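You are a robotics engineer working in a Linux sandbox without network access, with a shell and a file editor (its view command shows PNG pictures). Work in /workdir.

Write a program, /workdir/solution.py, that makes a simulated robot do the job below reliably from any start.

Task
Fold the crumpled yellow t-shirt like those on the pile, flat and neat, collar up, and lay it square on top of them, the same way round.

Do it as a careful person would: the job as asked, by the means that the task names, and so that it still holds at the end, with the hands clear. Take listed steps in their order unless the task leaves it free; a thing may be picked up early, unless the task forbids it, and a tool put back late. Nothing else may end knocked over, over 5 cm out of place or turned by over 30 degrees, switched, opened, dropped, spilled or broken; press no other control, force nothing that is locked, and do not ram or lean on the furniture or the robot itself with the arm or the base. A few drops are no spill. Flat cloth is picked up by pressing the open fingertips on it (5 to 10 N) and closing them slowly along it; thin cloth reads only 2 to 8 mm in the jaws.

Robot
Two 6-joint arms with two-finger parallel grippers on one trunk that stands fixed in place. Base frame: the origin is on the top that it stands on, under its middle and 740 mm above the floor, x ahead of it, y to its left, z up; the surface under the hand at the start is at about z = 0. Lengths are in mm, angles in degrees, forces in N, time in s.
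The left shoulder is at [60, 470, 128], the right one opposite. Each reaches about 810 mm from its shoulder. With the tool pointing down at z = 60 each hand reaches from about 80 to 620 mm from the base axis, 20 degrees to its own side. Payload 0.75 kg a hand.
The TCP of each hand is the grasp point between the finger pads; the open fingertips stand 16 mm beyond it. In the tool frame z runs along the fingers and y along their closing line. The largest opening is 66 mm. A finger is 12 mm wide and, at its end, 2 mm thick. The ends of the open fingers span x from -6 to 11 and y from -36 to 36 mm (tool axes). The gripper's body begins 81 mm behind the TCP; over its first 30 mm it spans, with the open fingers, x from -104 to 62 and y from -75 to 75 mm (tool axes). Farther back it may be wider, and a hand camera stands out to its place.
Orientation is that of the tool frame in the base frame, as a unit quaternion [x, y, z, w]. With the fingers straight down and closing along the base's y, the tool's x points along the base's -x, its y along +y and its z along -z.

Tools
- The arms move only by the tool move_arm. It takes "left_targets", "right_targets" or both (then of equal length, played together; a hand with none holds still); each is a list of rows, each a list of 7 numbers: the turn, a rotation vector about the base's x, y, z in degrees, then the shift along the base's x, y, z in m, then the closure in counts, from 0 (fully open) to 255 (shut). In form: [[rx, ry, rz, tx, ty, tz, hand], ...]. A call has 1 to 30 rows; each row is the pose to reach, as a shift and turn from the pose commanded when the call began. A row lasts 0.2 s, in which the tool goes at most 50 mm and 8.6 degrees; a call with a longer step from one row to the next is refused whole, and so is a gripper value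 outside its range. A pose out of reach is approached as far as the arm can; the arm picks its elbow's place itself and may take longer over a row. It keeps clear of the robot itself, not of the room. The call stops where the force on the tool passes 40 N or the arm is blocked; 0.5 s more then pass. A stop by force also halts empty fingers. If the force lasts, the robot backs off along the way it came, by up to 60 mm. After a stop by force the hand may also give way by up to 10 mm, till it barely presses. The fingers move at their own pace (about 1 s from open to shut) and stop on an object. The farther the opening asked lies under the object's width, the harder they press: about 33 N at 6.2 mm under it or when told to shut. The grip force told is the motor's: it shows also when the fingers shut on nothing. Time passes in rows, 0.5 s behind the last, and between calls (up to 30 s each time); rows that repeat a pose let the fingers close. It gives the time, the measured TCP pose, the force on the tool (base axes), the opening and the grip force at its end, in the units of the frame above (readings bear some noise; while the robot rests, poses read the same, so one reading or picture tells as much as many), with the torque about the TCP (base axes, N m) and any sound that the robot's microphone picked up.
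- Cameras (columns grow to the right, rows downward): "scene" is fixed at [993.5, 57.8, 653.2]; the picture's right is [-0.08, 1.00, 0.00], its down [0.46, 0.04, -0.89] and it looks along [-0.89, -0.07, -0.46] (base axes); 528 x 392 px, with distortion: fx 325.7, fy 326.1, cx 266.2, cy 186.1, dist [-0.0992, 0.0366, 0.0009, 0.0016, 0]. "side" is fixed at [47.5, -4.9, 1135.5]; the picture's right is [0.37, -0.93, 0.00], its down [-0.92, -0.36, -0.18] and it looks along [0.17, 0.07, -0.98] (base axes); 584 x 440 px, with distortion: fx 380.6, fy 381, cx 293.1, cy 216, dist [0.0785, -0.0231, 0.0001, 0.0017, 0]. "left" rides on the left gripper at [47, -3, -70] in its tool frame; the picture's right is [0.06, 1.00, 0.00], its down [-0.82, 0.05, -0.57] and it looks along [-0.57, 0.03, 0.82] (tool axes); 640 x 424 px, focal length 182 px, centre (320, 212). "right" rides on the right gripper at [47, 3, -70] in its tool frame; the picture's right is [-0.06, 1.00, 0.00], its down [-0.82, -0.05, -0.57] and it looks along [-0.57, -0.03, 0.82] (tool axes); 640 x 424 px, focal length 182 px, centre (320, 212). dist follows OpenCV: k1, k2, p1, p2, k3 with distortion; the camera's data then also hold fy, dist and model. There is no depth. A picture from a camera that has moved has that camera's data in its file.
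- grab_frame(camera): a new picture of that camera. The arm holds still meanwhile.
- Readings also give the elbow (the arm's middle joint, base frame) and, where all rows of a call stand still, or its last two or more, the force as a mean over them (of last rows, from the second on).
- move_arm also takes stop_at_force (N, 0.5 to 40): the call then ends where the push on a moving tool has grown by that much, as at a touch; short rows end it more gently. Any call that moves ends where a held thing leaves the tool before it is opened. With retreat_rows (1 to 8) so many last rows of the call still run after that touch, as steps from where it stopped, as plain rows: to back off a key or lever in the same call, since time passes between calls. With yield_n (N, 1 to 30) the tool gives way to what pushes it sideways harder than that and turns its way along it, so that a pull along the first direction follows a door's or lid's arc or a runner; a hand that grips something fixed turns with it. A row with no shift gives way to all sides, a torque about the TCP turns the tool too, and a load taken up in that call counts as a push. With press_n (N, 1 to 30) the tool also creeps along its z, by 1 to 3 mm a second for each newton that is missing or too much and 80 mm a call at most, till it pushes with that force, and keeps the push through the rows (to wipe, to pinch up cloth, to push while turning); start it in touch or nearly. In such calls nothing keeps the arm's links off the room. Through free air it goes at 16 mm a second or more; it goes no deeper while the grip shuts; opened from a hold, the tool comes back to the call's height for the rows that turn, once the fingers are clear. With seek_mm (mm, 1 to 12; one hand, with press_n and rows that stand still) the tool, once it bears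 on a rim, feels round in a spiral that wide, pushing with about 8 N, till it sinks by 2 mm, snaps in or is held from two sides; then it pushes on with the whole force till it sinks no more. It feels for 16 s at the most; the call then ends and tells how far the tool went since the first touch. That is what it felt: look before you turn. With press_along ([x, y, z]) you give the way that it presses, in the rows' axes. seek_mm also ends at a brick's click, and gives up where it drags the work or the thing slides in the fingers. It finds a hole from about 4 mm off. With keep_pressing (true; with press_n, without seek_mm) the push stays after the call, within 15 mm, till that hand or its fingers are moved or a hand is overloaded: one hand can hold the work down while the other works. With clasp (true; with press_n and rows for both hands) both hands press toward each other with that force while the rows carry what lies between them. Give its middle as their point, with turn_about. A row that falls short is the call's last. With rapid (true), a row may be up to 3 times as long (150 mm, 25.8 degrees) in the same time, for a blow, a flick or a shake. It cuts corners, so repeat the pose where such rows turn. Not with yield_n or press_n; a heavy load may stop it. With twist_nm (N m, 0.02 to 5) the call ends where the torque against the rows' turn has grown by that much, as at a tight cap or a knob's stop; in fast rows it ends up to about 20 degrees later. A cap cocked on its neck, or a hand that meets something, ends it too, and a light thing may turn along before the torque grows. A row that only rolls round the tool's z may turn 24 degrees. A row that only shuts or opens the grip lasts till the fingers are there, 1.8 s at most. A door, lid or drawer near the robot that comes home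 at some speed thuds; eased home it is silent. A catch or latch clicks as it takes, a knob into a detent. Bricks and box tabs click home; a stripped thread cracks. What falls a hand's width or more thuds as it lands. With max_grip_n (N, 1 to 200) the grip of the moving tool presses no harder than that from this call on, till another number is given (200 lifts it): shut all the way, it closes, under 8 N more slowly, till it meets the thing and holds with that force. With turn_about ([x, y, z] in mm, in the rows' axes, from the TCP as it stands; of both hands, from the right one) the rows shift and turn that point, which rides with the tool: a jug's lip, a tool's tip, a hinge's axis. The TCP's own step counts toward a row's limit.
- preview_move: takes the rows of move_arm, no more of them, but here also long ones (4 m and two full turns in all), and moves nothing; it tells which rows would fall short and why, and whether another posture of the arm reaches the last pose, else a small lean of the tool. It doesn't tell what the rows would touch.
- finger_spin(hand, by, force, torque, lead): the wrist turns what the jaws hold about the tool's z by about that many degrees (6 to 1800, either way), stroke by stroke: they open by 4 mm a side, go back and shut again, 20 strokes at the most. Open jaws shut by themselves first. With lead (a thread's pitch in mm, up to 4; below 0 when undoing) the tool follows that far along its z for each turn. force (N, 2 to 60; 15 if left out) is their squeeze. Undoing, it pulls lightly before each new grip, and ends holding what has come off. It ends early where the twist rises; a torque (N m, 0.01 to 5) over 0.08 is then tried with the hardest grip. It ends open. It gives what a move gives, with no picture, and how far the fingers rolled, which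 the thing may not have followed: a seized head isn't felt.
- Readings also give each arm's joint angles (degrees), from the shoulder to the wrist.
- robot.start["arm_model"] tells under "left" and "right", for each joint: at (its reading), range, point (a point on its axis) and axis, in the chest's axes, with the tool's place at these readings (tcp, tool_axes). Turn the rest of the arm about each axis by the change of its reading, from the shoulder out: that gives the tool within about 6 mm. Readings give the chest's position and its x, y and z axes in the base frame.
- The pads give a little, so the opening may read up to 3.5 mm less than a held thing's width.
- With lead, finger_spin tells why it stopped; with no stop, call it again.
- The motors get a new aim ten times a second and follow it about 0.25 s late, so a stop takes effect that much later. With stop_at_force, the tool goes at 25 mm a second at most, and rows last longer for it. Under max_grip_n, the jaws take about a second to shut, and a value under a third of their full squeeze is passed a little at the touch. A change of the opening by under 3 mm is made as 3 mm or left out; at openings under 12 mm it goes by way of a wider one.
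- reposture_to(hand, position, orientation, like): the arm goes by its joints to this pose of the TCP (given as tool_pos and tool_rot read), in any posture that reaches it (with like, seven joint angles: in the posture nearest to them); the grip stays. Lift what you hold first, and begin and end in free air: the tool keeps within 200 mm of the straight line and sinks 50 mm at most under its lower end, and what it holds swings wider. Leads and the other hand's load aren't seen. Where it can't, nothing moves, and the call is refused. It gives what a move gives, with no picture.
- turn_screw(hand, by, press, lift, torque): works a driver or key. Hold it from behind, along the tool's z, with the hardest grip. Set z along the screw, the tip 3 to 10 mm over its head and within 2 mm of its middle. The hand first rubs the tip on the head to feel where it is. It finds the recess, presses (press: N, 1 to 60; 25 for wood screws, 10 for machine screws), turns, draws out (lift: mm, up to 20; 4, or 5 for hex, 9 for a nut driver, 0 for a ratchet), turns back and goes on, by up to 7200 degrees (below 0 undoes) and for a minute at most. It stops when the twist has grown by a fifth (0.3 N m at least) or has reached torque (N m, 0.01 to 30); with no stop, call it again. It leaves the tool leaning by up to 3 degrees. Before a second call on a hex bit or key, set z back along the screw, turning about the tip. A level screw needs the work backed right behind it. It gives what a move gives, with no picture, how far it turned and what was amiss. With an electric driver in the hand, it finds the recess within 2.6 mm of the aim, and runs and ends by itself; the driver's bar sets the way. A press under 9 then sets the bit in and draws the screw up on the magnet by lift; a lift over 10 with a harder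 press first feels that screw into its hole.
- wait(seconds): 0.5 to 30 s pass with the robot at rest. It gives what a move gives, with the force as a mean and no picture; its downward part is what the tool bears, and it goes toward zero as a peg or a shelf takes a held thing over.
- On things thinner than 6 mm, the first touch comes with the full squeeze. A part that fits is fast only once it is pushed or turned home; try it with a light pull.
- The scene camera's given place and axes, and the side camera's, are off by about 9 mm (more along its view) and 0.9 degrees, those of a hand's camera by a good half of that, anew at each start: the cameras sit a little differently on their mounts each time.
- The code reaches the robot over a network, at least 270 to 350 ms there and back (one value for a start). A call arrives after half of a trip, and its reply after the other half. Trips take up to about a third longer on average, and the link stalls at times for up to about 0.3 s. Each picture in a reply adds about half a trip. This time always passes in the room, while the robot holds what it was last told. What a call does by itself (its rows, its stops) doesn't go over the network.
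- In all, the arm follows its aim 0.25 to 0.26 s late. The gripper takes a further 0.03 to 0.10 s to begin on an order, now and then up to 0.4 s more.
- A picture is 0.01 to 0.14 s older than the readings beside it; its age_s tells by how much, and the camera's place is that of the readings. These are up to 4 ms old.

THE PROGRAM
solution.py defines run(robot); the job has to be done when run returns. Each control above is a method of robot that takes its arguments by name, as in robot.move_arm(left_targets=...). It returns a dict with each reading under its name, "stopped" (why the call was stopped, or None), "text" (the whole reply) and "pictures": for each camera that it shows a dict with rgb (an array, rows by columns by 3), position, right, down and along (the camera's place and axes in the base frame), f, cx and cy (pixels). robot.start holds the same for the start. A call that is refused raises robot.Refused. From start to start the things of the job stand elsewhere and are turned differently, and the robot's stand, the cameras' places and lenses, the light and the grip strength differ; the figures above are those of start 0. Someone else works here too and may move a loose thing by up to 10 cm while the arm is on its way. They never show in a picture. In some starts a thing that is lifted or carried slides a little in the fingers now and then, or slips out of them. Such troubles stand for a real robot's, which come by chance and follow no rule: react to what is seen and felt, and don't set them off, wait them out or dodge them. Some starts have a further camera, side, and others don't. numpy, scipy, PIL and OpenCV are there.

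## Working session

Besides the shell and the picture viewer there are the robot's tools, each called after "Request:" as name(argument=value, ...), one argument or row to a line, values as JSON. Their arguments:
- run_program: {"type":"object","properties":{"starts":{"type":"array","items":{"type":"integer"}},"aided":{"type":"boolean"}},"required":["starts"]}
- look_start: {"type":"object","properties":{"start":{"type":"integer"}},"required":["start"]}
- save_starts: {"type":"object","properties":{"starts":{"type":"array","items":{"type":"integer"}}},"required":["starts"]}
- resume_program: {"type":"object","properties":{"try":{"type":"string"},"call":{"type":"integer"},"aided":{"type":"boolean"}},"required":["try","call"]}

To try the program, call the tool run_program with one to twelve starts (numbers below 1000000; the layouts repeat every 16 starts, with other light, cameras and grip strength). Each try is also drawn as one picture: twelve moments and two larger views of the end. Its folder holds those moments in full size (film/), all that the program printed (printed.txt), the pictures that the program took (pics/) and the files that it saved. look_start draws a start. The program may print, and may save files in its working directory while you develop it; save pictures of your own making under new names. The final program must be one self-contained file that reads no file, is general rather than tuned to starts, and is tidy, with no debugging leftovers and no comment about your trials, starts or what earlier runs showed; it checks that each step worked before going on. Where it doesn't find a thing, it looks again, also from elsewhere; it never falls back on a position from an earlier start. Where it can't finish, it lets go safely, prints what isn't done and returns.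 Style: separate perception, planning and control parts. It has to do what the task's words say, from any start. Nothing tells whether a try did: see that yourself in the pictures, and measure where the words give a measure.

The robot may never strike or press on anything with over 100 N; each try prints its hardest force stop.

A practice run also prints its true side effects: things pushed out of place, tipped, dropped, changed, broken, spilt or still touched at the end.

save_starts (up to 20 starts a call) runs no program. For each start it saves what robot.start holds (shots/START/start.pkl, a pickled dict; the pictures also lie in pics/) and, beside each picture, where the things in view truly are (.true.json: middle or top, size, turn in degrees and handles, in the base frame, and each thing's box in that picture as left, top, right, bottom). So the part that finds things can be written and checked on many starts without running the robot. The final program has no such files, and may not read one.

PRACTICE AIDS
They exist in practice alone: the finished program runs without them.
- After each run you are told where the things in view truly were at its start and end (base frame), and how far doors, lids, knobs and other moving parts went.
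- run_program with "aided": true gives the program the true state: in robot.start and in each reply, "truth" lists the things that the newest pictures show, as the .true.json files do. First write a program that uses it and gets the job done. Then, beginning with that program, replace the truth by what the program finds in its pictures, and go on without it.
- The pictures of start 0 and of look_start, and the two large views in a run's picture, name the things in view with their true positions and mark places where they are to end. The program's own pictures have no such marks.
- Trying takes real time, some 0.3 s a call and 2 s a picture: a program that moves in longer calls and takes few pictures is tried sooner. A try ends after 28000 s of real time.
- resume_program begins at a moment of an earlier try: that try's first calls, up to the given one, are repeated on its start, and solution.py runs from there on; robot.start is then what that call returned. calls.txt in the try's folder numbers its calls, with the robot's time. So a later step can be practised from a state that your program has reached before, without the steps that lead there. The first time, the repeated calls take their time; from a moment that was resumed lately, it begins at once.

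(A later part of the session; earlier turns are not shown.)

```bash
cd /workdir; cat > dev/tab.py <<'E'
import pickle,json,glob,os,numpy as np
np.set_printoptions(precision=2,suppress=True,linewidth=200)
for i in sorted(int(x) for x in os.listdir('shots')):
    s=pickle.load(open(f'shots/{i}/start.pkl','rb'))
    th={}
    for f in glob.glob(f'shots/{i}/pics/*.true.json'):
        for t in json.load(open(f))['things']: th[t['name']]=t
    y=th['yellow t-shirt'];r=th['folded red t-shirt']
    c=np.array(y['own_corners']);d=c[3]-c[2]
    sd=s['pictures'].get('side')
    print(i,i%16,y['centre'],round(np.degrees(np.arctan2(d[1],d[0]))),y['lies_open'],r['centre'],r['yaw'],r['size'],th['flat washing basket']['centre'][:2],th['orange']['centre'][:2],th.get('mug',{}).get('centre'),None if sd is None else (sd['position'],sd['f'],sd['rgb'].shape[:2]),s['pictures']['scene']['position'])
E
python3 dev/tab.py; python3 -c "import mujoco; print(mujoco.__version__)"
```

```text
0 0 [162.0, 74.0, 22.0] 105 0.22 [135.0, -251.0, 52.0] -90.0 [189.0, 229.0, 21.0] [485.0, -390.0] [575.0, -170.0] [565.0, 590.0, 48.0] (array([  47.5,   -4.9, 1135.5]), 380.6, (440, 584)) [993.5  57.8 653.2]
1 1 [198.0, 61.0, 22.0] 112 0.22 [135.0, -251.0, 52.0] -90.0 [189.0, 229.0, 21.0] [485.0, -390.0] [575.0, -170.0] [565.0, 590.0, 48.0] (array([-101.6, -106.7, 1078.2]), 474.5, (440, 584)) [807.2 -65.7 859.6]
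2 2 [161.0, 77.0, 22.0] 92 0.22 [135.0, -251.0, 52.0] -90.0 [189.0, 229.0, 21.0] [485.0, -390.0] [575.0, -170.0] [565.0, 590.0, 48.0] (array([   0.3, -231.3, 1082. ]), 525.2, (440, 584)) [1004.6   97.6 1142.7]
3 3 [145.0, 144.0, 22.0] 90 0.22 [135.0, -251.0, 52.0] -90.0 [189.0, 229.0, 21.0] [485.0, -390.0] [575.0, -170.0] [565.0, 590.0, 48.0] (array([  91.7,  -18.5, 1113.4]), 414.8, (440, 584)) [903.1  86.5 747.6]
4 4 [217.0, 75.0, 22.0] 90 0.22 [135.0, -251.0, 52.0] -90.0 [189.0, 229.0, 21.0] [485.0, -390.0] [575.0, -170.0] [565.0, 590.0, 48.0] (array([  31.2,  -83. , 1106.6]), 429.9, (440, 584)) [ 847.4 -249.3  780. ]
5 5 [184.0, 84.0, 22.0] 121 0.22 [135.0, -251.0, 52.0] -90.0 [189.0, 229.0, 21.0] [485.0, -390.0] [575.0, -170.0] None (array([-106.5,  -73.4, 1043.5]), 467.5, (440, 584)) [754.3 389.1 675.5]
6 6 [166.0, 82.0, 22.0] 89 0.22 [135.0, -251.0, 52.0] -90.0 [189.0, 229.0, 21.0] [485.0, -390.0] [575.0, -170.0] None (array([  98.2,  -54.5, 1089.4]), 392.3, (440, 584)) [ 662.4 -324.9  899.6]
7 7 [106.0, 149.0, 22.0] 99 0.22 [135.0, -251.0, 52.0] -90.0 [189.0, 229.0, 21.0] [485.0, -390.0] [575.0, -170.0] [565.0, 590.0, 48.0] (array([ -65.1, -274.1, 1042.5]), 548.7, (440, 584)) [-537.7   54.4  742.7]
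8 8 [178.0, 84.0, 22.0] 135 0.22 [135.0, -251.0, 52.0] -90.0 [189.0, 229.0, 21.0] [485.0, -390.0] [575.0, -170.0] [565.0, 590.0, 48.0] (array([  29.6, -149.6, 1091.8]), 473.1, (440, 584)) [849.5 179.9 751.6]
9 9 [158.0, 151.0, 22.0] 106 0.22 [135.0, -251.0, 52.0] -90.0 [189.0, 229.0, 21.0] [485.0, -390.0] [575.0, -170.0] [565.0, 590.0, 48.0] (array([ -36.3, -198. , 1462.4]), 585.8, (440, 584)) [ 216.6 -815.2  689.3]
10 10 [180.0, 98.0, 22.0] 98 0.22 [135.0, -251.0, 52.0] -90.0 [189.0, 229.0, 21.0] [485.0, -390.0] [575.0, -170.0] [565.0, 590.0, 48.0] (array([  86.3,   42.9, 1106.8]), 381.3, (440, 584)) [ 795.1 -147.9  860.7]
11 11 [204.0, 130.0, 22.0] 107 0.22 [135.0, -251.0, 52.0] -90.0 [189.0, 229.0, 21.0] [485.0, -390.0] [575.0, -170.0] [565.0, 590.0, 48.0] (array([ 102.4, -136.7, 1108. ]), 419.7, (440, 584)) [ 756.4 -312.3  852.2]
12 12 [122.0, 145.0, 22.0] 114 0.22 [135.0, -251.0, 52.0] -90.0 [189.0, 229.0, 21.0] [485.0, -390.0] [575.0, -170.0] [565.0, 590.0, 48.0] (array([ -88.2,  176.3, 1059.6]), 520.8, (440, 584)) [ 996.2 -697.2  918. ]
13 13 [133.0, 158.0, 22.0] 121 0.22 [135.0, -251.0, 52.0] -90.0 [189.0, 229.0, 21.0] [485.0, -390.0] [575.0, -170.0] [565.0, 590.0, 48.0] (array([-180.6,  -28.3, 1432.4]), 585.8, (440, 584)) [974.5 165.2 654.7]
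14 14 [118.0, 154.0, 22.0] 111 0.22 [135.0, -251.0, 52.0] -90.0 [189.0, 229.0, 21.0] [485.0, -390.0] [575.0, -170.0] [565.0, 590.0, 48.0] (array([  12.7,  100.5, 1067. ]), 544.6, (440, 584)) [779.9 154.  832.9]
3.10.0Traceback (most recent call last):
  File "/workdir/dev/tab.py", line 11, in <module>
    print(i,i%16,y['centre'],round(np.degrees(np.arctan2(d[1],d[0]))),y['lies_open'],r['centre'],r['yaw'],r['size'],th['flat washing basket']['centre'][:2],th['orange']['centre'][:2],th.get('mug',{}).get('centre'),None if sd is None else (sd['position'],sd['f'],sd['rgb'].shape[:2]),s['pictures']['scene']['position'])
                                                                                                                    ~~^^^^^^^^^^^^^^^^^^^^^^^
KeyError: 'flat washing basket'
```

```bash
cd /workdir; sed -i "s/th\['flat washing basket'\]\['centre'\]\[:2\],th\['orange'\]\['centre'\]\[:2\]/th.get('flat washing basket',{}).get('centre'),th.get('orange',{}).get('centre')/" dev/tab.py; python3 dev/tab.py | tail -42 | sed 's/\.0,/,/g; s/\.0\]/]/g'
```

```text
14 14 [118, 154, 22] 111 0.22 [135, -251, 52] -90.0 [189, 229, 21] [485, -390, 38] [575, -170, 35] [565, 590, 48] (array([  12.7,  100.5, 1067. ]), 544.6, (440, 584)) [779.9 154.  832.9]
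15 15 [150, 142, 22] 101 0.22 [135, -251, 52] -90.0 [189, 229, 21] None [575, -170, 35] [565, 590, 48] (array([-74.9, 307.5, 899. ]), 521.8, (440, 584)) [706.4 199.8 664.8]
16 0 [162, 74, 22] 105 0.22 [135, -251, 52] -90.0 [189, 229, 21] [485, -390, 38] [575, -170, 35] [565, 590, 48] (array([ -65.9,   60.2, 1058.2]), 523.4, (440, 584)) [ 782.8 -315.9  806.3]
17 1 [198, 61, 22] 112 0.22 [135, -251, 52] -90.0 [189, 229, 21] None [575, -170, 35] None (array([  7.7, -86.6, 867.9]), 430.8, (440, 584)) [577.  205.3 760.5]
18 2 [161, 77, 22] 92 0.22 [135, -251, 52] -90.0 [189, 229, 21] [485, -390, 38] [575, -170, 35] None (array([  82.2,  -24.7, 1119.3]), 381, (440, 584)) [ 173.3 -755.7  780.4]
19 3 [145, 144, 22] 90 0.22 [135, -251, 52] -90.0 [189, 229, 21] [485, -390, 38] [575, -170, 35] [565, 590, 48] (array([  20.4, -101.2, 1467.5]), 585.8, (440, 584)) [ 891.9 -234.6  756.9]
20 4 [217, 75, 22] 90 0.22 [135, -251, 52] -90.0 [189, 229, 21] [485, -390, 38] [575, -170, 35] None (array([-101. , -219.8, 1036.8]), 510.9, (440, 584)) [ 778.6 -238.2  825.2]
21 5 [184, 84, 22] 121 0.22 [135, -251, 52] -90.0 [189, 229, 21] [485, -390, 38] [575, -170, 35] None (array([ -84.3, -147.5, 1071.4]), 471, (440, 584)) [1124.3   69.3 1555. ]
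22 6 [166, 82, 22] 89 0.22 [135, -251, 52] -90.0 [189, 229, 21] [485, -390, 38] [575, -170, 35] [565, 590, 48] (array([  -2. ,   66.2, 1117.4]), 471.3, (440, 584)) [ 935.3 -214.9 1216.4]
23 7 [106, 149, 22] 99 0.22 [135, -251, 52] -90.0 [189, 229, 21] [485, -390, 38] [575, -170, 35] [565, 590, 48] (array([-126. , -110. , 1100.2]), 461.4, (440, 584)) [ 996.4 -217.6  651.7]
24 8 [178, 84, 22] 135 0.22 [135, -251, 52] -90.0 [189, 229, 21] [485, -390, 38] [575, -170, 35] [565, 590, 48] (array([  45. ,   24. , 1112.4]), 444.5, (440, 584)) [747.   55.7 913.3]
25 9 [158, 151, 22] 106 0.22 [135, -251, 52] -90.0 [189, 229, 21] [485, -390, 38] [575, -170, 35] [565, 590, 48] (array([ -13.6, -174.1, 1088.1]), 502.2, (440, 584)) [876.3 156.5 764.8]
26 10 [180, 98, 22] 98 0.22 [135, -251, 52] -90.0 [189, 229, 21] [485, -390, 38] [575, -170, 35] [565, 590, 48] (array([ -18.3,  -60.9, 1148.9]), 424.5, (440, 584)) [ 804.  -170.6  910.8]
27 11 [204, 130, 22] 107 0.22 [135, -251, 52] -90.0 [189, 229, 21] None [575, -170, 35] [565, 590, 48] (array([ 20. , 101.7, 944.1]), 472.3, (440, 584)) [887.1 596.3 928.2]
28 12 [122, 145, 22] 114 0.22 [135, -251, 52] -90.0 [189, 229, 21] [485, -390, 38] [575, -170, 35] [565, 590, 48] (array([  35.9,   93.4, 1074.9]), 514, (440, 584)) [1050.  -111.4 1095.2]
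29 13 [133, 158, 22] 121 0.22 [135, -251, 52] -90.0 [189, 229, 21] [485, -390, 38] [575, -170, 35] [565, 590, 48] (array([   7.6,   88.1, 1088.5]), 496.2, (440, 584)) [ 656.1 -538.1  806.3]
30 14 [118, 154, 22] 111 0.22 [135, -251, 52] -90.0 [189, 229, 21] [485, -390, 38] [575, -170, 35] [565, 590, 48] (array([  31.1, -142.5, 1449.4]), 585.8, (440, 584)) [-450.9   60.5  851.4]
31 15 [150, 142, 22] 101 0.22 [135, -251, 52] -90.0 [189, 229, 21] [485, -390, 38] [575, -170, 35] None (array([ -24.6,  -53.6, 1064.8]), 434.8, (440, 584)) [-531.3  229.9  645. ]
32 0 [162, 74, 22] 105 0.22 [135, -251, 52] -90.0 [189, 229, 21] [485, -390, 38] [575, -170, 35] [565, 590, 48] (array([  -6.2,   15.7, 1103.4]), 438.9, (440, 584)) [936.8 147.7 675.2]
33 1 [198, 61, 22] 112 0.22 [135, -251, 52] -90.0 [189, 229, 21] [485, -390, 38] [575, -170, 35] [565, 590, 48] (array([ -76.5, -212. , 1093.7]), 507.2, (440, 584)) [ 944.9  154.5 1223.8]
34 2 [161, 77, 22] 92 0.22 [135, -251, 52] -90.0 [189, 229, 21] [485, -390, 38] [575, -170, 35] [565, 590, 48] (array([ -58.9, -170.5, 1081.8]), 499.5, (440, 584)) [ 739.4 -183.4  907.7]
35 3 [145, 144, 22] 90 0.22 [135, -251, 52] -90.0 [189, 229, 21] [485, -390, 38] [575, -170, 35] [565, 590, 48] (array([ -67.1,  -90.4, 1072.4]), 487.9, (440, 584)) [905.6 282.9 624.3]
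777 9 [158, 151, 22] 106 0.22 [135, -251, 52] -90.0 [189, 229, 21] [485, -390, 38] [575, -170, 35] [565, 590, 48] (array([ -91.1,   94.6, 1096.2]), 439.3, (440, 584)) [788.9  -6.9 915.2]
888 8 [178, 84, 22] 135 0.22 [135, -251, 52] -90.0 [189, 229, 21] [485, -390, 38] [575, -170, 35] None (array([ -18. ,  -54.1, 1422.9]), 585.8, (440, 584)) [901.2 192.5 622.3]
999 7 [106, 149, 22] 99 0.22 [135, -251, 52] -90.0 [189, 229, 21] None [575, -170, 35] [565, 590, 48] (array([-182.5, -108.6, 1236.7]), 585.8, (440, 584)) [-121.2  621.8  814. ]
1000 8 [178, 84, 22] 135 0.22 [135, -251, 52] -90.0 [189, 229, 21] [485, -390, 38] [575, -170, 35] [565, 590, 48] (array([ -30.5,  -59.1, 1108.5]), 457.6, (440, 584)) [750.7 -37.4 926.3]
2001 1 [198, 61, 22] 112 0.22 [135, -251, 52] -90.0 [189, 229, 21] [485, -390, 38] [575, -170, 35] None (array([-119.3, -215.4, 1049.7]), 502.1, (440, 584)) [ 248.5 -782.9  739.8]
3002 10 [180, 98, 22] 98 0.22 [135, -251, 52] -90.0 [189, 229, 21] [485, -390, 38] [575, -170, 35] [565, 590, 48] (array([-124.6,  115.8, 1082.3]), 469.5, (440, 584)) [744.3 -76.9 941.3]
4003 3 [145, 144, 22] 90 0.22 [135, -251, 52] -90.0 [189, 229, 21] [485, -390, 38] [575, -170, 35] None (array([ -74.7,  -16.6, 1071.9]), 443.1, (440, 584)) [ 659.2 -682.1  641.7]
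12345 9 [158, 151, 22] 106 0.22 [135, -251, 52] -90.0 [189, 229, 21] [485, -390, 38] [575, -170, 35] None (array([-111.1,  -95.1, 1037.4]), 489.8, (440, 584)) [ 805.  -102.5  824.4]
50004 4 [217, 75, 22] 90 0.22 [135, -251, 52] -90.0 [189, 229, 21] [485, -390, 38] [575, -170, 35] [565, 590, 48] (array([-228. , -272.7, 1383.7]), 585.8, (440, 584)) [880.1  -7.  776.6]
60005 5 [184, 84, 22] 121 0.22 [135, -251, 52] -90.0 [189, 229, 21] [485, -390, 38] [575, -170, 35] None (array([ -58.1,  104.5, 1030.8]), 539.9, (440, 584)) [781.5 242.5 743.1]
70006 6 [166, 82, 22] 89 0.22 [135, -251, 52] -90.0 [189, 229, 21] [485, -390, 38] [575, -170, 35] None (array([-156.5, -218.8, 1044. ]), 486.6, (440, 584)) [800.6 -73.8 872.3]
80007 7 [106, 149, 22] 99 0.22 [135, -251, 52] -90.0 [189, 229, 21] [485, -390, 38] [575, -170, 35] [565, 590, 48] (array([ -86.2,   37.1, 1057.6]), 467.7, (440, 584)) [885.3 269.6 664.1]
100009 9 [158, 151, 22] 106 0.22 [135, -251, 52] -90.0 [189, 229, 21] [485, -390, 38] [575, -170, 35] [565, 590, 48] (array([   8.2, -185.1, 1062.9]), 500.2, (440, 584)) [-594.3   27.   628.8]
110010 10 [180, 98, 22] 98 0.22 [135, -251, 52] -90.0 [189, 229, 21] [485, -390, 38] [575, -170, 35] [565, 590, 48] (array([ -63.8, -111.4, 1117.5]), 459.7, (440, 584)) [ 629.4 -579.7  804.9]
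120011 11 [204, 130, 22] 107 0.22 [135, -251, 52] -90.0 [189, 229, 21] [485, -390, 38] [575, -170, 35] [565, 590, 48] (array([  -7.4,  -80.1, 1130.5]), 431.9, (440, 584)) [1247.1  303.8  863.7]
130012 12 [122, 145, 22] 114 0.22 [135, -251, 52] -90.0 [189, 229, 21] [485, -390, 38] [575, -170, 35] [565, 590, 48] (array([ -36.9,  218.4, 1089.4]), 522.9, (440, 584)) [ 826.3 -106.2  894. ]
140013 13 [133, 158, 22] 121 0.22 [135, -251, 52] -90.0 [189, 229, 21] [485, -390, 38] [575, -170, 35] None (array([ -46.8,  -23.5, 1099.1]), 422, (440, 584)) [953.5  40.7 707.2]
150014 14 [118, 154, 22] 111 0.22 [135, -251, 52] -90.0 [189, 229, 21] [485, -390, 38] [575, -170, 35] [565, 590, 48] (array([ -20.3,  122. , 1045.6]), 564.2, (440, 584)) [830.5 245.5 720.3]
160015 15 [150, 142, 22] 101 0.22 [135, -251, 52] -90.0 [189, 229, 21] [485, -390, 38] [575, -170, 35] [565, 590, 48] (array([ -76.7, -121.3, 1057. ]), 490.8, (440, 584)) [763.7  19.1 870.7]
900008 8 [178, 84, 22] 135 0.22 [135, -251, 52] -90.0 [189, 229, 21] [485, -390, 38] [575, -170, 35] [565, 590, 48] (array([  38.5,  -48.9, 1120.8]), 425.9, (440, 584)) [565.8 566.3 792.9]
```

```bash
cd /workdir; cat > solution.py <<'E'
import time, os, numpy as np
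from scipy.spatial.transform import Rotation as R

def run(robot):
    print(os.getcwd(), os.listdir('.'))
    print([m for m in dir(robot) if not m.startswith('_')])
    s = robot.start
    print(s.get('truth'))
    cmd = {h: np.array(s[h+'_tool_pos'], float) for h in ('left', 'right')}
    def go(h, p, g, step=40, **kw):
        d = np.array(p, float) - cmd[h]
        n = max(1, int(np.ceil(np.linalg.norm(d)/step)))
        rows = [[0,0,0,*(d*(i+1)/n/1000), g] for i in range(n)]
        t = time.time()
        r = robot.move_arm(**{h+'_targets': rows}, **kw)
        cmd[h] = np.array(p, float)
        print('cmd', p, 'real', round(time.time()-t, 2), 't', r['t'], r[h+'_tool_pos'], r[h+'_tool_rot'], r[h+'_wrist_force'], r[h+'_gripper_width'], r['stopped'], list(r.get('pictures', {})))
        return r
    r = go('right', [150,-250,220], 0)
    print(r['text']); print(r.keys())
    t=time.time(); r = robot.grab_frame(camera='right'); print(time.time()-t, r.keys(), r['text'])
    go('right', [300,-400,250], 0)
    go('left', [170,90,150], 0)
    robot.grab_frame(camera='left')
    go('left', [170,90,25], 0, step=20)
    go('left', [170,90,25], 255)
    go('left', [170,90,200], 255)
    go('left', [300,90,450], 255)
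    robot.wait(seconds=1)
    for c in ('scene','side','left','right'):
        t=time.time(); robot.grab_frame(camera=c); print(c, time.time()-t)
E
```

```text
(no output)
```

Request:
run_program(
  starts=[1],
  aided=true,
)

```text
start 1: the program ran to its end; ended at 21 s after 14 calls; force stops 0; side effects: child tee is still touched; picture: runs/004_start1/film.png
truly, at the start (base frame, mm): yellow t-shirt middle [198.0, 61.0, 22.0], its own corners (two of the hem, then the upper outer ends) [[147.0, 39.0, 3.0], [203.0, 66.0, 2.0], [229.0, -2.0, 1.0], [158.0, 177.0, 2.0]], the middle of its top edge [245.0, 94.0, 2.0], 22% lying open; flat washing basket middle [485.0, -390.0, 38.0], turned 0.0 degrees; folded red t-shirt middle [135.0, -251.0, 52.0], turned -90.0 degrees; folded white t-shirt middle [143.0, -245.0, 31.0], turned -89.0 degrees; orange middle [575.0, -170.0, 35.0], turned -90.0 degrees; folded teal t-shirt middle [135.0, -253.0, 10.0], turned -91.0 degrees; mug middle [565.0, 590.0, 48.0], turned 110.0 degrees
truly, at the end (base frame, mm): yellow t-shirt middle [267.0, 79.0, 235.0], its own corners (two of the hem, then the upper outer ends) [[252.0, 90.0, 247.0], [266.0, 95.0, 179.0], [249.0, 28.0, 132.0], [208.0, 124.0, 64.0]], the middle of its top edge [320.0, 80.0, 133.0], 13% lying open; flat washing basket middle [485.0, -390.0, 38.0], turned 0.0 degrees; folded red t-shirt middle [135.0, -251.0, 52.0], turned -90.0 degrees; folded white t-shirt middle [143.0, -245.0, 31.0], turned -89.0 degrees; folded teal t-shirt middle [135.0, -253.0, 10.0], turned -91.0 degrees; orange middle [575.0, -170.0, 35.0], turned -90.0 degrees
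al t-shirt', 'centre': [135.0, -253.0, 10.0], 'size': [189.0, 229.0, 21.0], 'yaw': -91.0, 'tilt': 0, 'foot_top_z': [-2.0, 22.0]}, {'name': 'mug', 'centre': [565.0, 590.0, 48.0], 'size': [116.0, 78.0, 95.0], 'yaw': 110.0, 'tilt': 0, 'foot_top_z': [0.0, 95.0], 'handles': [[547.0, 640.0, 56.0]]}]
cmd [150, -250, 220] real 3.71 t 2.5 [151.0, -255.6, 219.6] [0.0, 1.0, -0.009, -0.001] [-2.0, -4.0, -2.9] 66.1 None []
t: 2.5
left_tool_pos: [273.9, 384.5, 280.7]
left_tool_rot: [0.001, 1.0, 0.003, -0.005]
left_wrist_force: [-1.8, 1.0, -1.9]
left_torque: [-0.07, -0.08, -0.05]
left_gripper_width: 66.1
left_finger_force: 0.0
left_joint angles: [21.9, -23.0, 0.0, 102.8, -0.1, 100.9, 21.7]
left_elbow: [1.9, 493.0, 427.1]
right_tool_pos: [151.0, -255.6, 219.6]
right_tool_rot: [0.0, 1.0, -0.009, -0.001]
right_wrist_force: [-2.0, -4.0, -2.9]
right_torque: [-0.01, -0.07, 0.01]
right_gripper_width: 66.1
right_finger_force: 0.1
right_joint angles: [67.3, -23.2, 0.0, 114.8, -0.3, 89.4, 67.3]
right_elbow: [35.0, -529.0, 427.0]
right joints allow a turn about the tool's z of: [100.0, -240.0]
chest position: [0.0, -0.1, 128.0]
chest axes: [[1.0, 0.0, 0.0], [0.0, 1.0, 0.0], [0.0, 0.0, 1.0]]
dict_keys(['stopped', 'text', 't', 'left_tool_pos', 'left_tool_rot', 'left_wrist_force', 'left_torque', 'left_gripper_width', 'left_finger_force', 'left_joint angles', 'left_elbow', 'right_tool_pos', 'right_tool_rot', 'right_wrist_force', 'right_torque', 'right_gripper_width', 'right_finger_force', 'right_joint angles', 'right_elbow', "right joints allow a turn about the tool's z of", 'chest position', 'chest axes', 'truth', 'pictures'])
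1.698467493057251 dict_keys(['stopped', 'text', 'taken', 'truth', 'pictures']) taken
cmd [300, -400, 250] real 2.55 t 5.1 [299.4, -400.7, 250.3] [0.002, 1.0, -0.003, -0.005] [-2.8, -1.2, -3.6] 66.1 None []
cmd [170, 90, 150] real 4.3 t 7.7 [169.3, 93.9, 148.0] [0.001, 1.0, 0.012, -0.001] [-2.0, 5.0, -0.2] 66.1 None []
cmd [170, 90, 25] real 15.84 t 10.5 [170.6, 89.3, 29.8] [-0.001, 1.0, 0.001, 0.002] [0.2, -0.5, 7.7] 66.1 None []
cmd [170, 90, 25] real 50.85 t 12.9 [169.4, 88.7, 28.3] [0.004, 1.0, 0.0, 0.003] [-0.4, -2.3, 6.7] 6.5 None []
cmd [170, 90, 200] real 32.24 t 14.8 [169.1, 91.8, 186.0] [0.004, 1.0, 0.019, -0.004] [-0.1, -1.7, -4.6] 6.5 None []
cmd [300, 90, 450] real 16.12 t 16.6 [247.8, 90.1, 346.1] [0.003, 1.0, 0.008, -0.002] [-4.5, 7.9, -7.2] 6.5 None []
scene 2.301365613937378
side 3.1727428436279297
left 2.9538333415985107
right 2.901503086090088
```

```bash
cd /workdir; ls -R runs | head -60; cat runs/004_start1/calls.txt; head -c 1500 runs/004_start1/printed.txt
```

```text
runs:
004_start1

runs/004_start1:
calls.txt
film
film.png
pics
printed.txt
solution.py

runs/004_start1/film:
00_0s.png
01_0s.png
02_5s.png
03_5s.png
04_10s.png
05_10s.png
06_17s.png
07_17s.png
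08_19s.png
09_19s.png
10_21s.png
11_21s.png

runs/004_start1/pics:
000_left.json
000_left.png
000_right.json
000_right.png
000_scene.json
000_scene.png
000_side.json
000_side.png
002_right.json
002_right.png
006_left.json
006_left.png
014_scene.json
014_scene.png
015_side.json
015_side.png
016_left.json
016_left.png
017_right.json
017_right.png
1 2.5 s move_arm
2 2.9 s grab_frame
3 5.1 s move_arm
4 7.7 s move_arm
5 8.1 s grab_frame
6 10.5 s move_arm
7 12.9 s move_arm
8 14.8 s move_arm
9 16.6 s move_arm
10 18.4 s wait
11 18.8 s grab_frame
12 19.3 s grab_frame
13 19.8 s grab_frame
14 20.3 s grab_frame
/workdir/runs/004_start1 ['.link', 'solution.py', 'printed.txt', 'pics']
['Refused', 'start']
[{'name': 'yellow t-shirt', 'centre': [198.0, 61.0, 22.0], 'corners': [[306.0, 88.0, 11.0], [147.0, 179.0, 5.0], [87.0, 47.0, 15.0], [199.0, -34.0, 17.0]], 'top_z': 65.0, 'own_corners': [[147.0, 39.0, 3.0], [203.0, 66.0, 2.0], [229.0, -2.0, 1.0], [158.0, 177.0, 2.0]], 'lies_open': 0.22, 'neck': [245.0, 94.0, 2.0]}, {'name': 'flat washing basket', 'centre': [485.0, -390.0, 38.0], 'size': [210.0, 280.0, 75.0], 'yaw': 0.0, 'tilt': 0, 'foot_top_z': [0.0, 75.0]}, {'name': 'folded red t-shirt', 'centre': [135.0, -251.0, 52.0], 'size': [189.0, 229.0, 21.0], 'yaw': -90.0, 'tilt': 0, 'foot_top_z': [42.0, 62.0]}, {'name': 'folded white t-shirt', 'centre': [143.0, -245.0, 31.0], 'size': [189.0, 229.0, 21.0], 'yaw': -89.0, 'tilt': 0, 'foot_top_z': [18.0, 43.0]}, {'name': 'orange', 'centre': [575.0, -170.0, 35.0], 'size': [76.0, 76.0, 70.0], 'yaw': -90.0, 'tilt': 1, 'foot_top_z': [0.0, 70.0]}, {'name': 'folded teal t-shirt', 'centre': [135.0, -253.0, 10.0], 'size': [189.0, 229.0, 21.0], 'yaw': -91.0, 'tilt': 0, 'foot_top_z': [-2.0, 22.0]}, {'name': 'mug', 'centre': [565.0, 590.0, 48.0], 'size': [116.0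, 78.0, 95.0], 'yaw': 110.0, 'tilt': 0, 'foot_top_z': [0.0, 95.0], 'handles': [[547.0, 640.0, 56.0]]}]
cmd [150, -250, 220] real 3.71 t 2.5 [151.0, -255.6, 219.6] [0.0, 1.0, -0.009, -0.001] [-2.0, -4.0, -2.9] 66.1 None []
t: 2.5
left_tool_pos: [273.9, 384.5, 280.7]
left_tool_rot: [0.001, 1.0, 0.003, 
```

View /workdir/runs/004_start1/film.png

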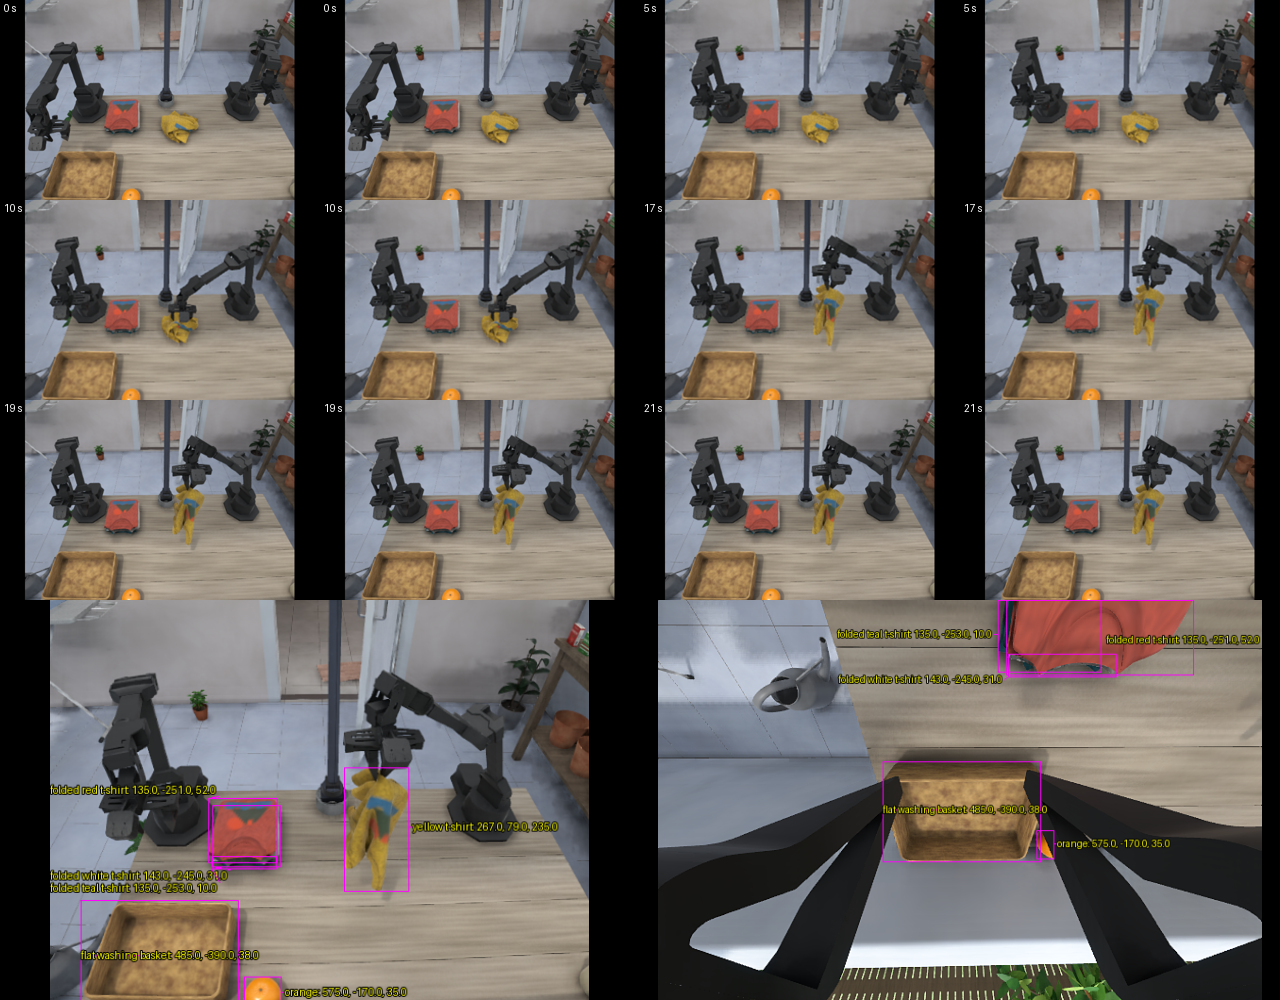

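View /workdir/runs/004_start1/pics/002_right.png

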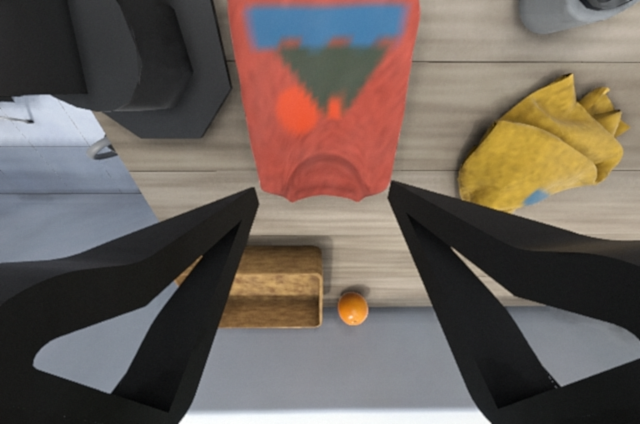

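View /workdir/runs/004_start1/pics/006_left.png

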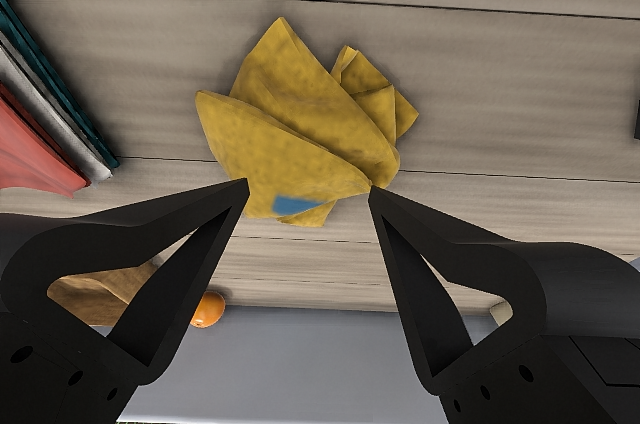

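```bash
cd /workdir; python3 -c "
import cv2,numpy as np
a=cv2.imread('runs/004_start1/pics/014_scene.png')[130:330,230:430]
b=cv2.imread('runs/004_start1/pics/015_side.png')[80:280,130:330]
c=cv2.imread('shots/15/pics/000_side.png')[220:390,200:370]
d=cv2.imread('shots/15/pics/000_scene.png')[220:390,160:330]
e=cv2.imread('shots/15/pics/000_side.png')[100:270,380:550]
f=cv2.imread('shots/9/pics/000_scene.png')[210:380,140:310]
r=[cv2.resize(x,(560,560),interpolation=cv2.INTER_CUBIC) for x in (a,b,c,d,e,f)]
cv2.imwrite('view/a.png',np.vstack([np.hstack(r[:3]),np.hstack(r[3:])]))
"
```

```text
(no output)
```

View /workdir/view/a.png

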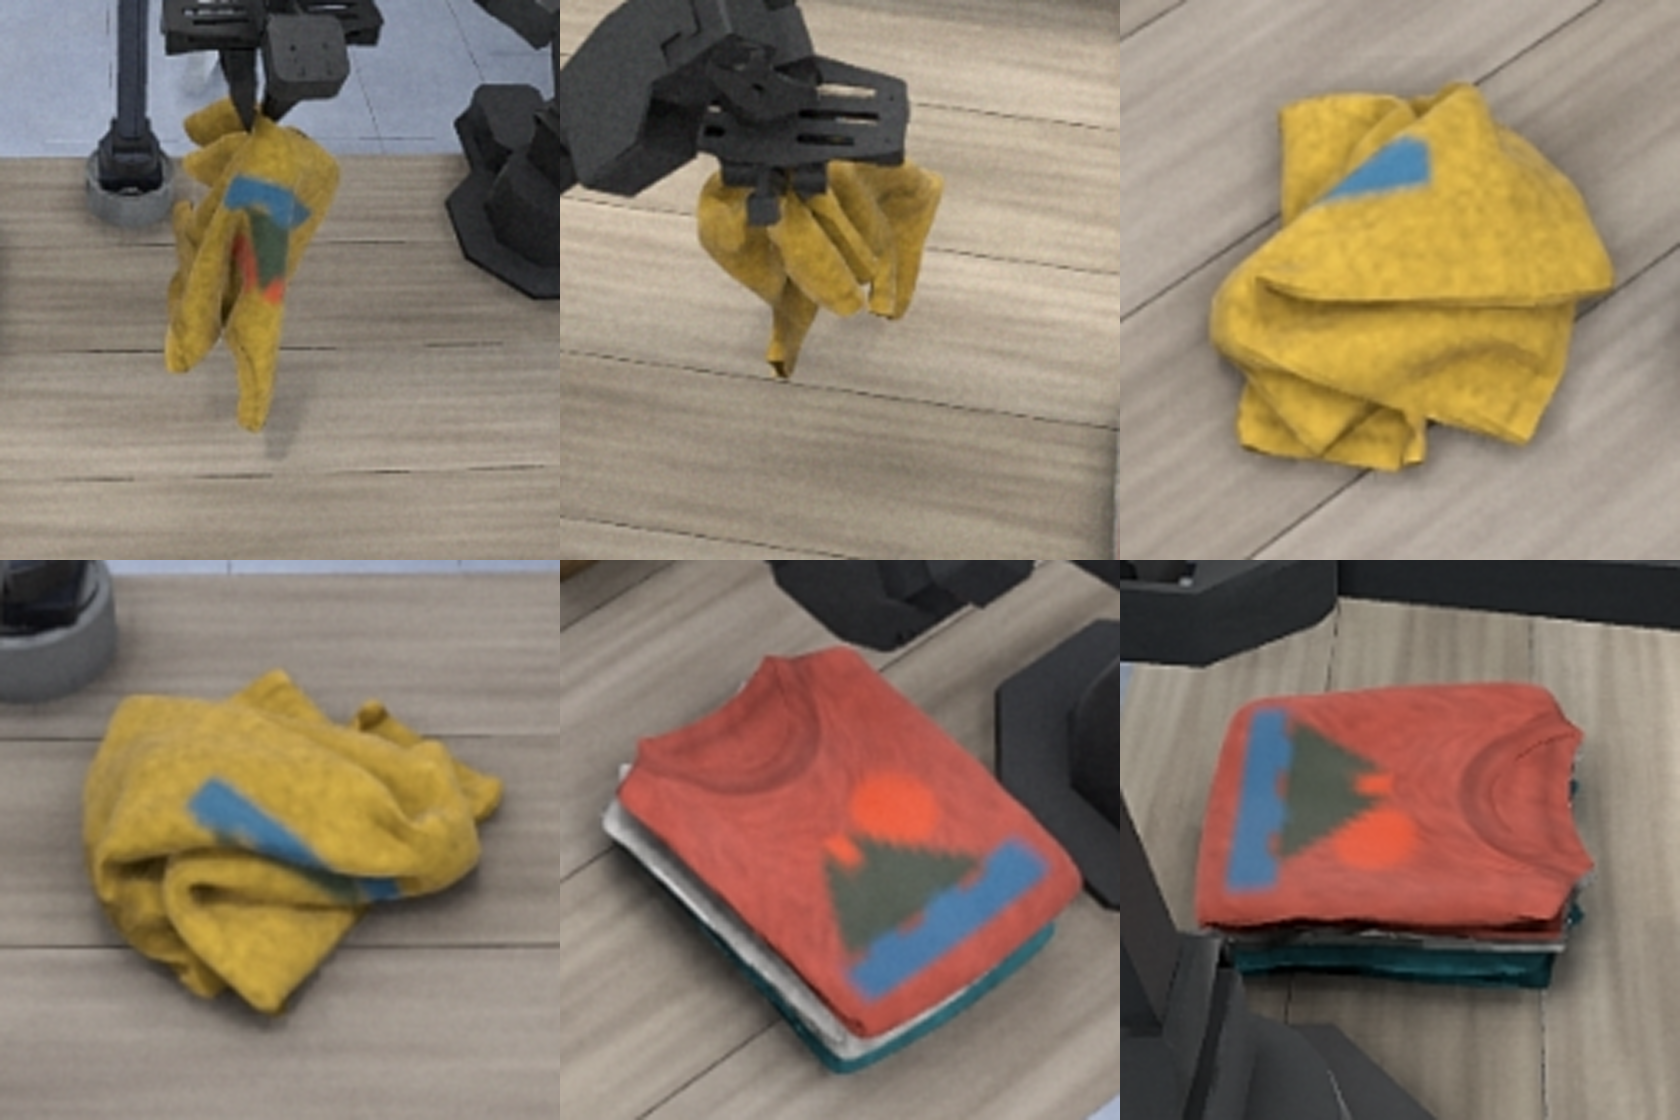

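```bash
cd /workdir; cat > dev/geo.py <<'E'
import numpy as np, cv2, pickle, json
def load(path):
    d=json.load(open(path[:-4]+'.json')); d={k:(np.array(v) if isinstance(v,list) else v) for k,v in d.items()}
    d['rgb']=cv2.imread(path)[...,::-1].copy(); return d
def project(c,P):
    d=np.asarray(P,float)-c['position']
    z=d@c['along']; x=d@c['right']/z; y=d@c['down']/z
    if 'dist' in c:
        k1,k2,p1,p2,k3=c['dist']; r=x*x+y*y; g=1+k1*r+k2*r*r+k3*r**3
        x,y=x*g+2*p1*x*y+p2*(r+2*x*x), y*g+p1*(r+2*y*y)+2*p2*x*y
    return np.stack([c['f']*x+c['cx'],c.get('fy',c['f'])*y+c['cy']],-1)
def top(c,z=0,x0=-150,x1=750,y0=-700,y1=700,res=2):
    X,Y=np.meshgrid(np.arange(x1,x0,-res),np.arange(y1,y0,-res),indexing='ij')
    uv=project(c,np.stack([X,Y,0*X+z],-1)).astype(np.float32)
    return cv2.remap(c['rgb'],uv[...,0],uv[...,1],cv2.INTER_CUBIC)
def grid(im,x1=750,y1=700,res=2,step=100):
    im=im.copy()
    for x in range(-1000,1001,step):
        r=int((x1-x)/res)
        if 0<=r<im.shape[0]: im[r,::3]=(255,255,255); cv2.putText(im,str(x),(0,r),0,0.4,(255,0,255),1)
        c=int((y1-x)/res)
        if 0<=c<im.shape[1]: im[::3,c]=(255,255,255); cv2.putText(im,str(x),(c,10),0,0.4,(255,0,255),1)
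    return im
E
python3 -c "
import sys;sys.path.insert(0,'dev')
from geo import *
ims=[grid(top(pickle.load(open(f'shots/{i}/start.pkl','rb'))['pictures']['side'])) for i in (0,4,13,15)]
cv2.imwrite('view/a.png',np.vstack([np.hstack(ims[:2]),np.hstack(ims[2:])])[...,::-1])
import os
for i in sorted(int(x) for x in os.listdir('shots'))[:24]:
  s=pickle.load(open(f'shots/{i}/start.pkl','rb'))
  y=[t for t in json.load(open(f'shots/{i}/pics/000_side.true.json'))['things'] if 'yellow' in t['name']][0]['centre']
  out=[]
  for cam in ('side','scene'):
    c=s['pictures'][cam]; hsv=cv2.cvtColor(cv2.blur(c['rgb'],(5,5)),cv2.COLOR_RGB2HSV_FULL)
    for P in ([y[0]-10,y[1],50],[330,0,0],[485,-390,5],[575,-170,50],[185,-250,62]):
        u,v=project(c,P).round().astype(int)
        out.append('%3d %3d %3d|'%tuple(hsv[v,u]) if 0<=v<hsv.shape[0] and 0<=u<hsv.shape[1] else ' '*11+'|')
  print('%3d'%i,*out)
"
```

```text
  0  32 170 187|  28  32 185|  25 121 173|  22 162 247|   5 145 146|  41  52 141|  24  49 199|  23 114 183| 140   7 252|   5 146 157|
  1  31 176 213|  25  42 217|  25 123 204|  27 137 250|   5 154 184|  31 154 184|  23  38 175|  24 123 170|  22 185 237|   4 147 153|
  2  31 176 184|  24  42 169|  24 128 170|  21 158 245|   5 153 147|  30 171 179|  23  58 155|  24 134 179|  21 187 246|   6 158 170|
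  3  29 186 171|  20  61 142|  22 144 152|  21 201 237|   6 167 153|  30 151 183|  23  42 147|  25 129 158|  23 121 221|   5 143 146|
  4  31 174 202|  24  37 173|  25 121 168|  21 169 243|   5 151 169|  27 171 216|  19  65 176|  22 139 169|  21 215 236|   5 158 170|
  5  32 176 198|  28  42 162|  25 125 157|  22 205 221|   6 147 154| 119  39 124|  35  40 135|  27 127 137|  23 219 136|   5 141 163|
  6  29 183 212|  21  63 215|  23 138 211|  26 184 254|   6 163 189|  31 168 172|  25  52 182|  25 132 178|  23 168 240|   5 158 142|
  7  31 171 195|  22  30 160|  23 123 141|  21 193 194|   4 151 167|  33 164 216|  28  17 179|  24 113 158|  23 169 252|   3 123 201|
  8  30 185 196|  26  55 161|  24 138 178|  22 169 229|   7 164 163|  31 127 171|  25  57 162|  24 142 176|  22 218 239|   6 162 162|
  9  28 185 193|  18  66 190|  22 138 196|  21 188 254|   5 162 156|  31 148 188| 149  27  38|  26 120 204| 149  24  21|   5 139 156|
 10  30 180 187|  22  52 190|  23 131 183|  20 153 239|   5 158 155| 107  31 131|  27  30 186|  25 119 172|  24 179 243|   5 146 148|
 11  31 174 189|  24  39 189|  25 121 186|  23 154 252|   4 147 154|  31 164 154|  24  39 152|  24 128 134|  25 195 197|   5 154 124|
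 12  30 185 218|  26  58 197|  25 134 186|  21 183 250|   7 157 190|  30 157 208|  25  63 173|  24 140 170| 156   4 218|   6 162 179|
 13  32 173 183|  27  32 189|  25 120 172|  22 178 248|   4 149 163|  78  23 133|  26  36 176|  23 119 150| 147  22 233|   4 141 143|
 14  32 172 197|  26  32 202|  25 119 190|  25 137 253|   5 143 166|  31 154 171|  26  32 165|  26 116 184|  23 196 234|   4 141 164|
 15  31 171 206|  20  30 161|  24 106 147| 160  22  46|   4 136 165|  30 146 192|            |            |            |            |
 16  30 181 227|  25  50 183|  25 131 166|  23 157 252|   7 155 183|  30 157 215|  27  47 178|            |  23 181 254|   6 153 209|
 17  30 175 224|  21  46 156|            |  22 191 235|   5 158 155|  29 177 232|            |            |            |            |
 18  32 170 202|  28  29 175|  25 116 171|  22 176 248|   5 146 171|  32 161 179|  30  34 152|  25 109 122| 156  22  69|   5 143 144|
 19  31 178 179|  24  47 148|  25 126 192|  23 211 241|   4 148 152|  28 156 206|  21  55 167|  23 133 216|  22 178 223|   5 153 187|
 20  30 181 199|  25  53 182|  24 131 168|  22 154 225|   6 160 159|  40  72 178|  28  41 209|  26 125 183|            |   6 154 169|
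 21  35 164 171|  47  13 174|  28 104 166|  25 123 228|   4 136 146|  34 165 179|  38  26 166|  26 111 167| 128  16 251|   4 140 151|
 22  31 174 195|  26  37 173|  24 120 164|  21 178 237|   6 154 166|  31 162 203|  25  40 173|  25 123 174|  22 189 244|   5 147 165|
 23  34 165 201|  39  18 169|  27 111 152|  25 149 229|   5 138 168|  41  51 160|  23  25 175|  25  81 163| 151  18 235|   4 133 163|
```

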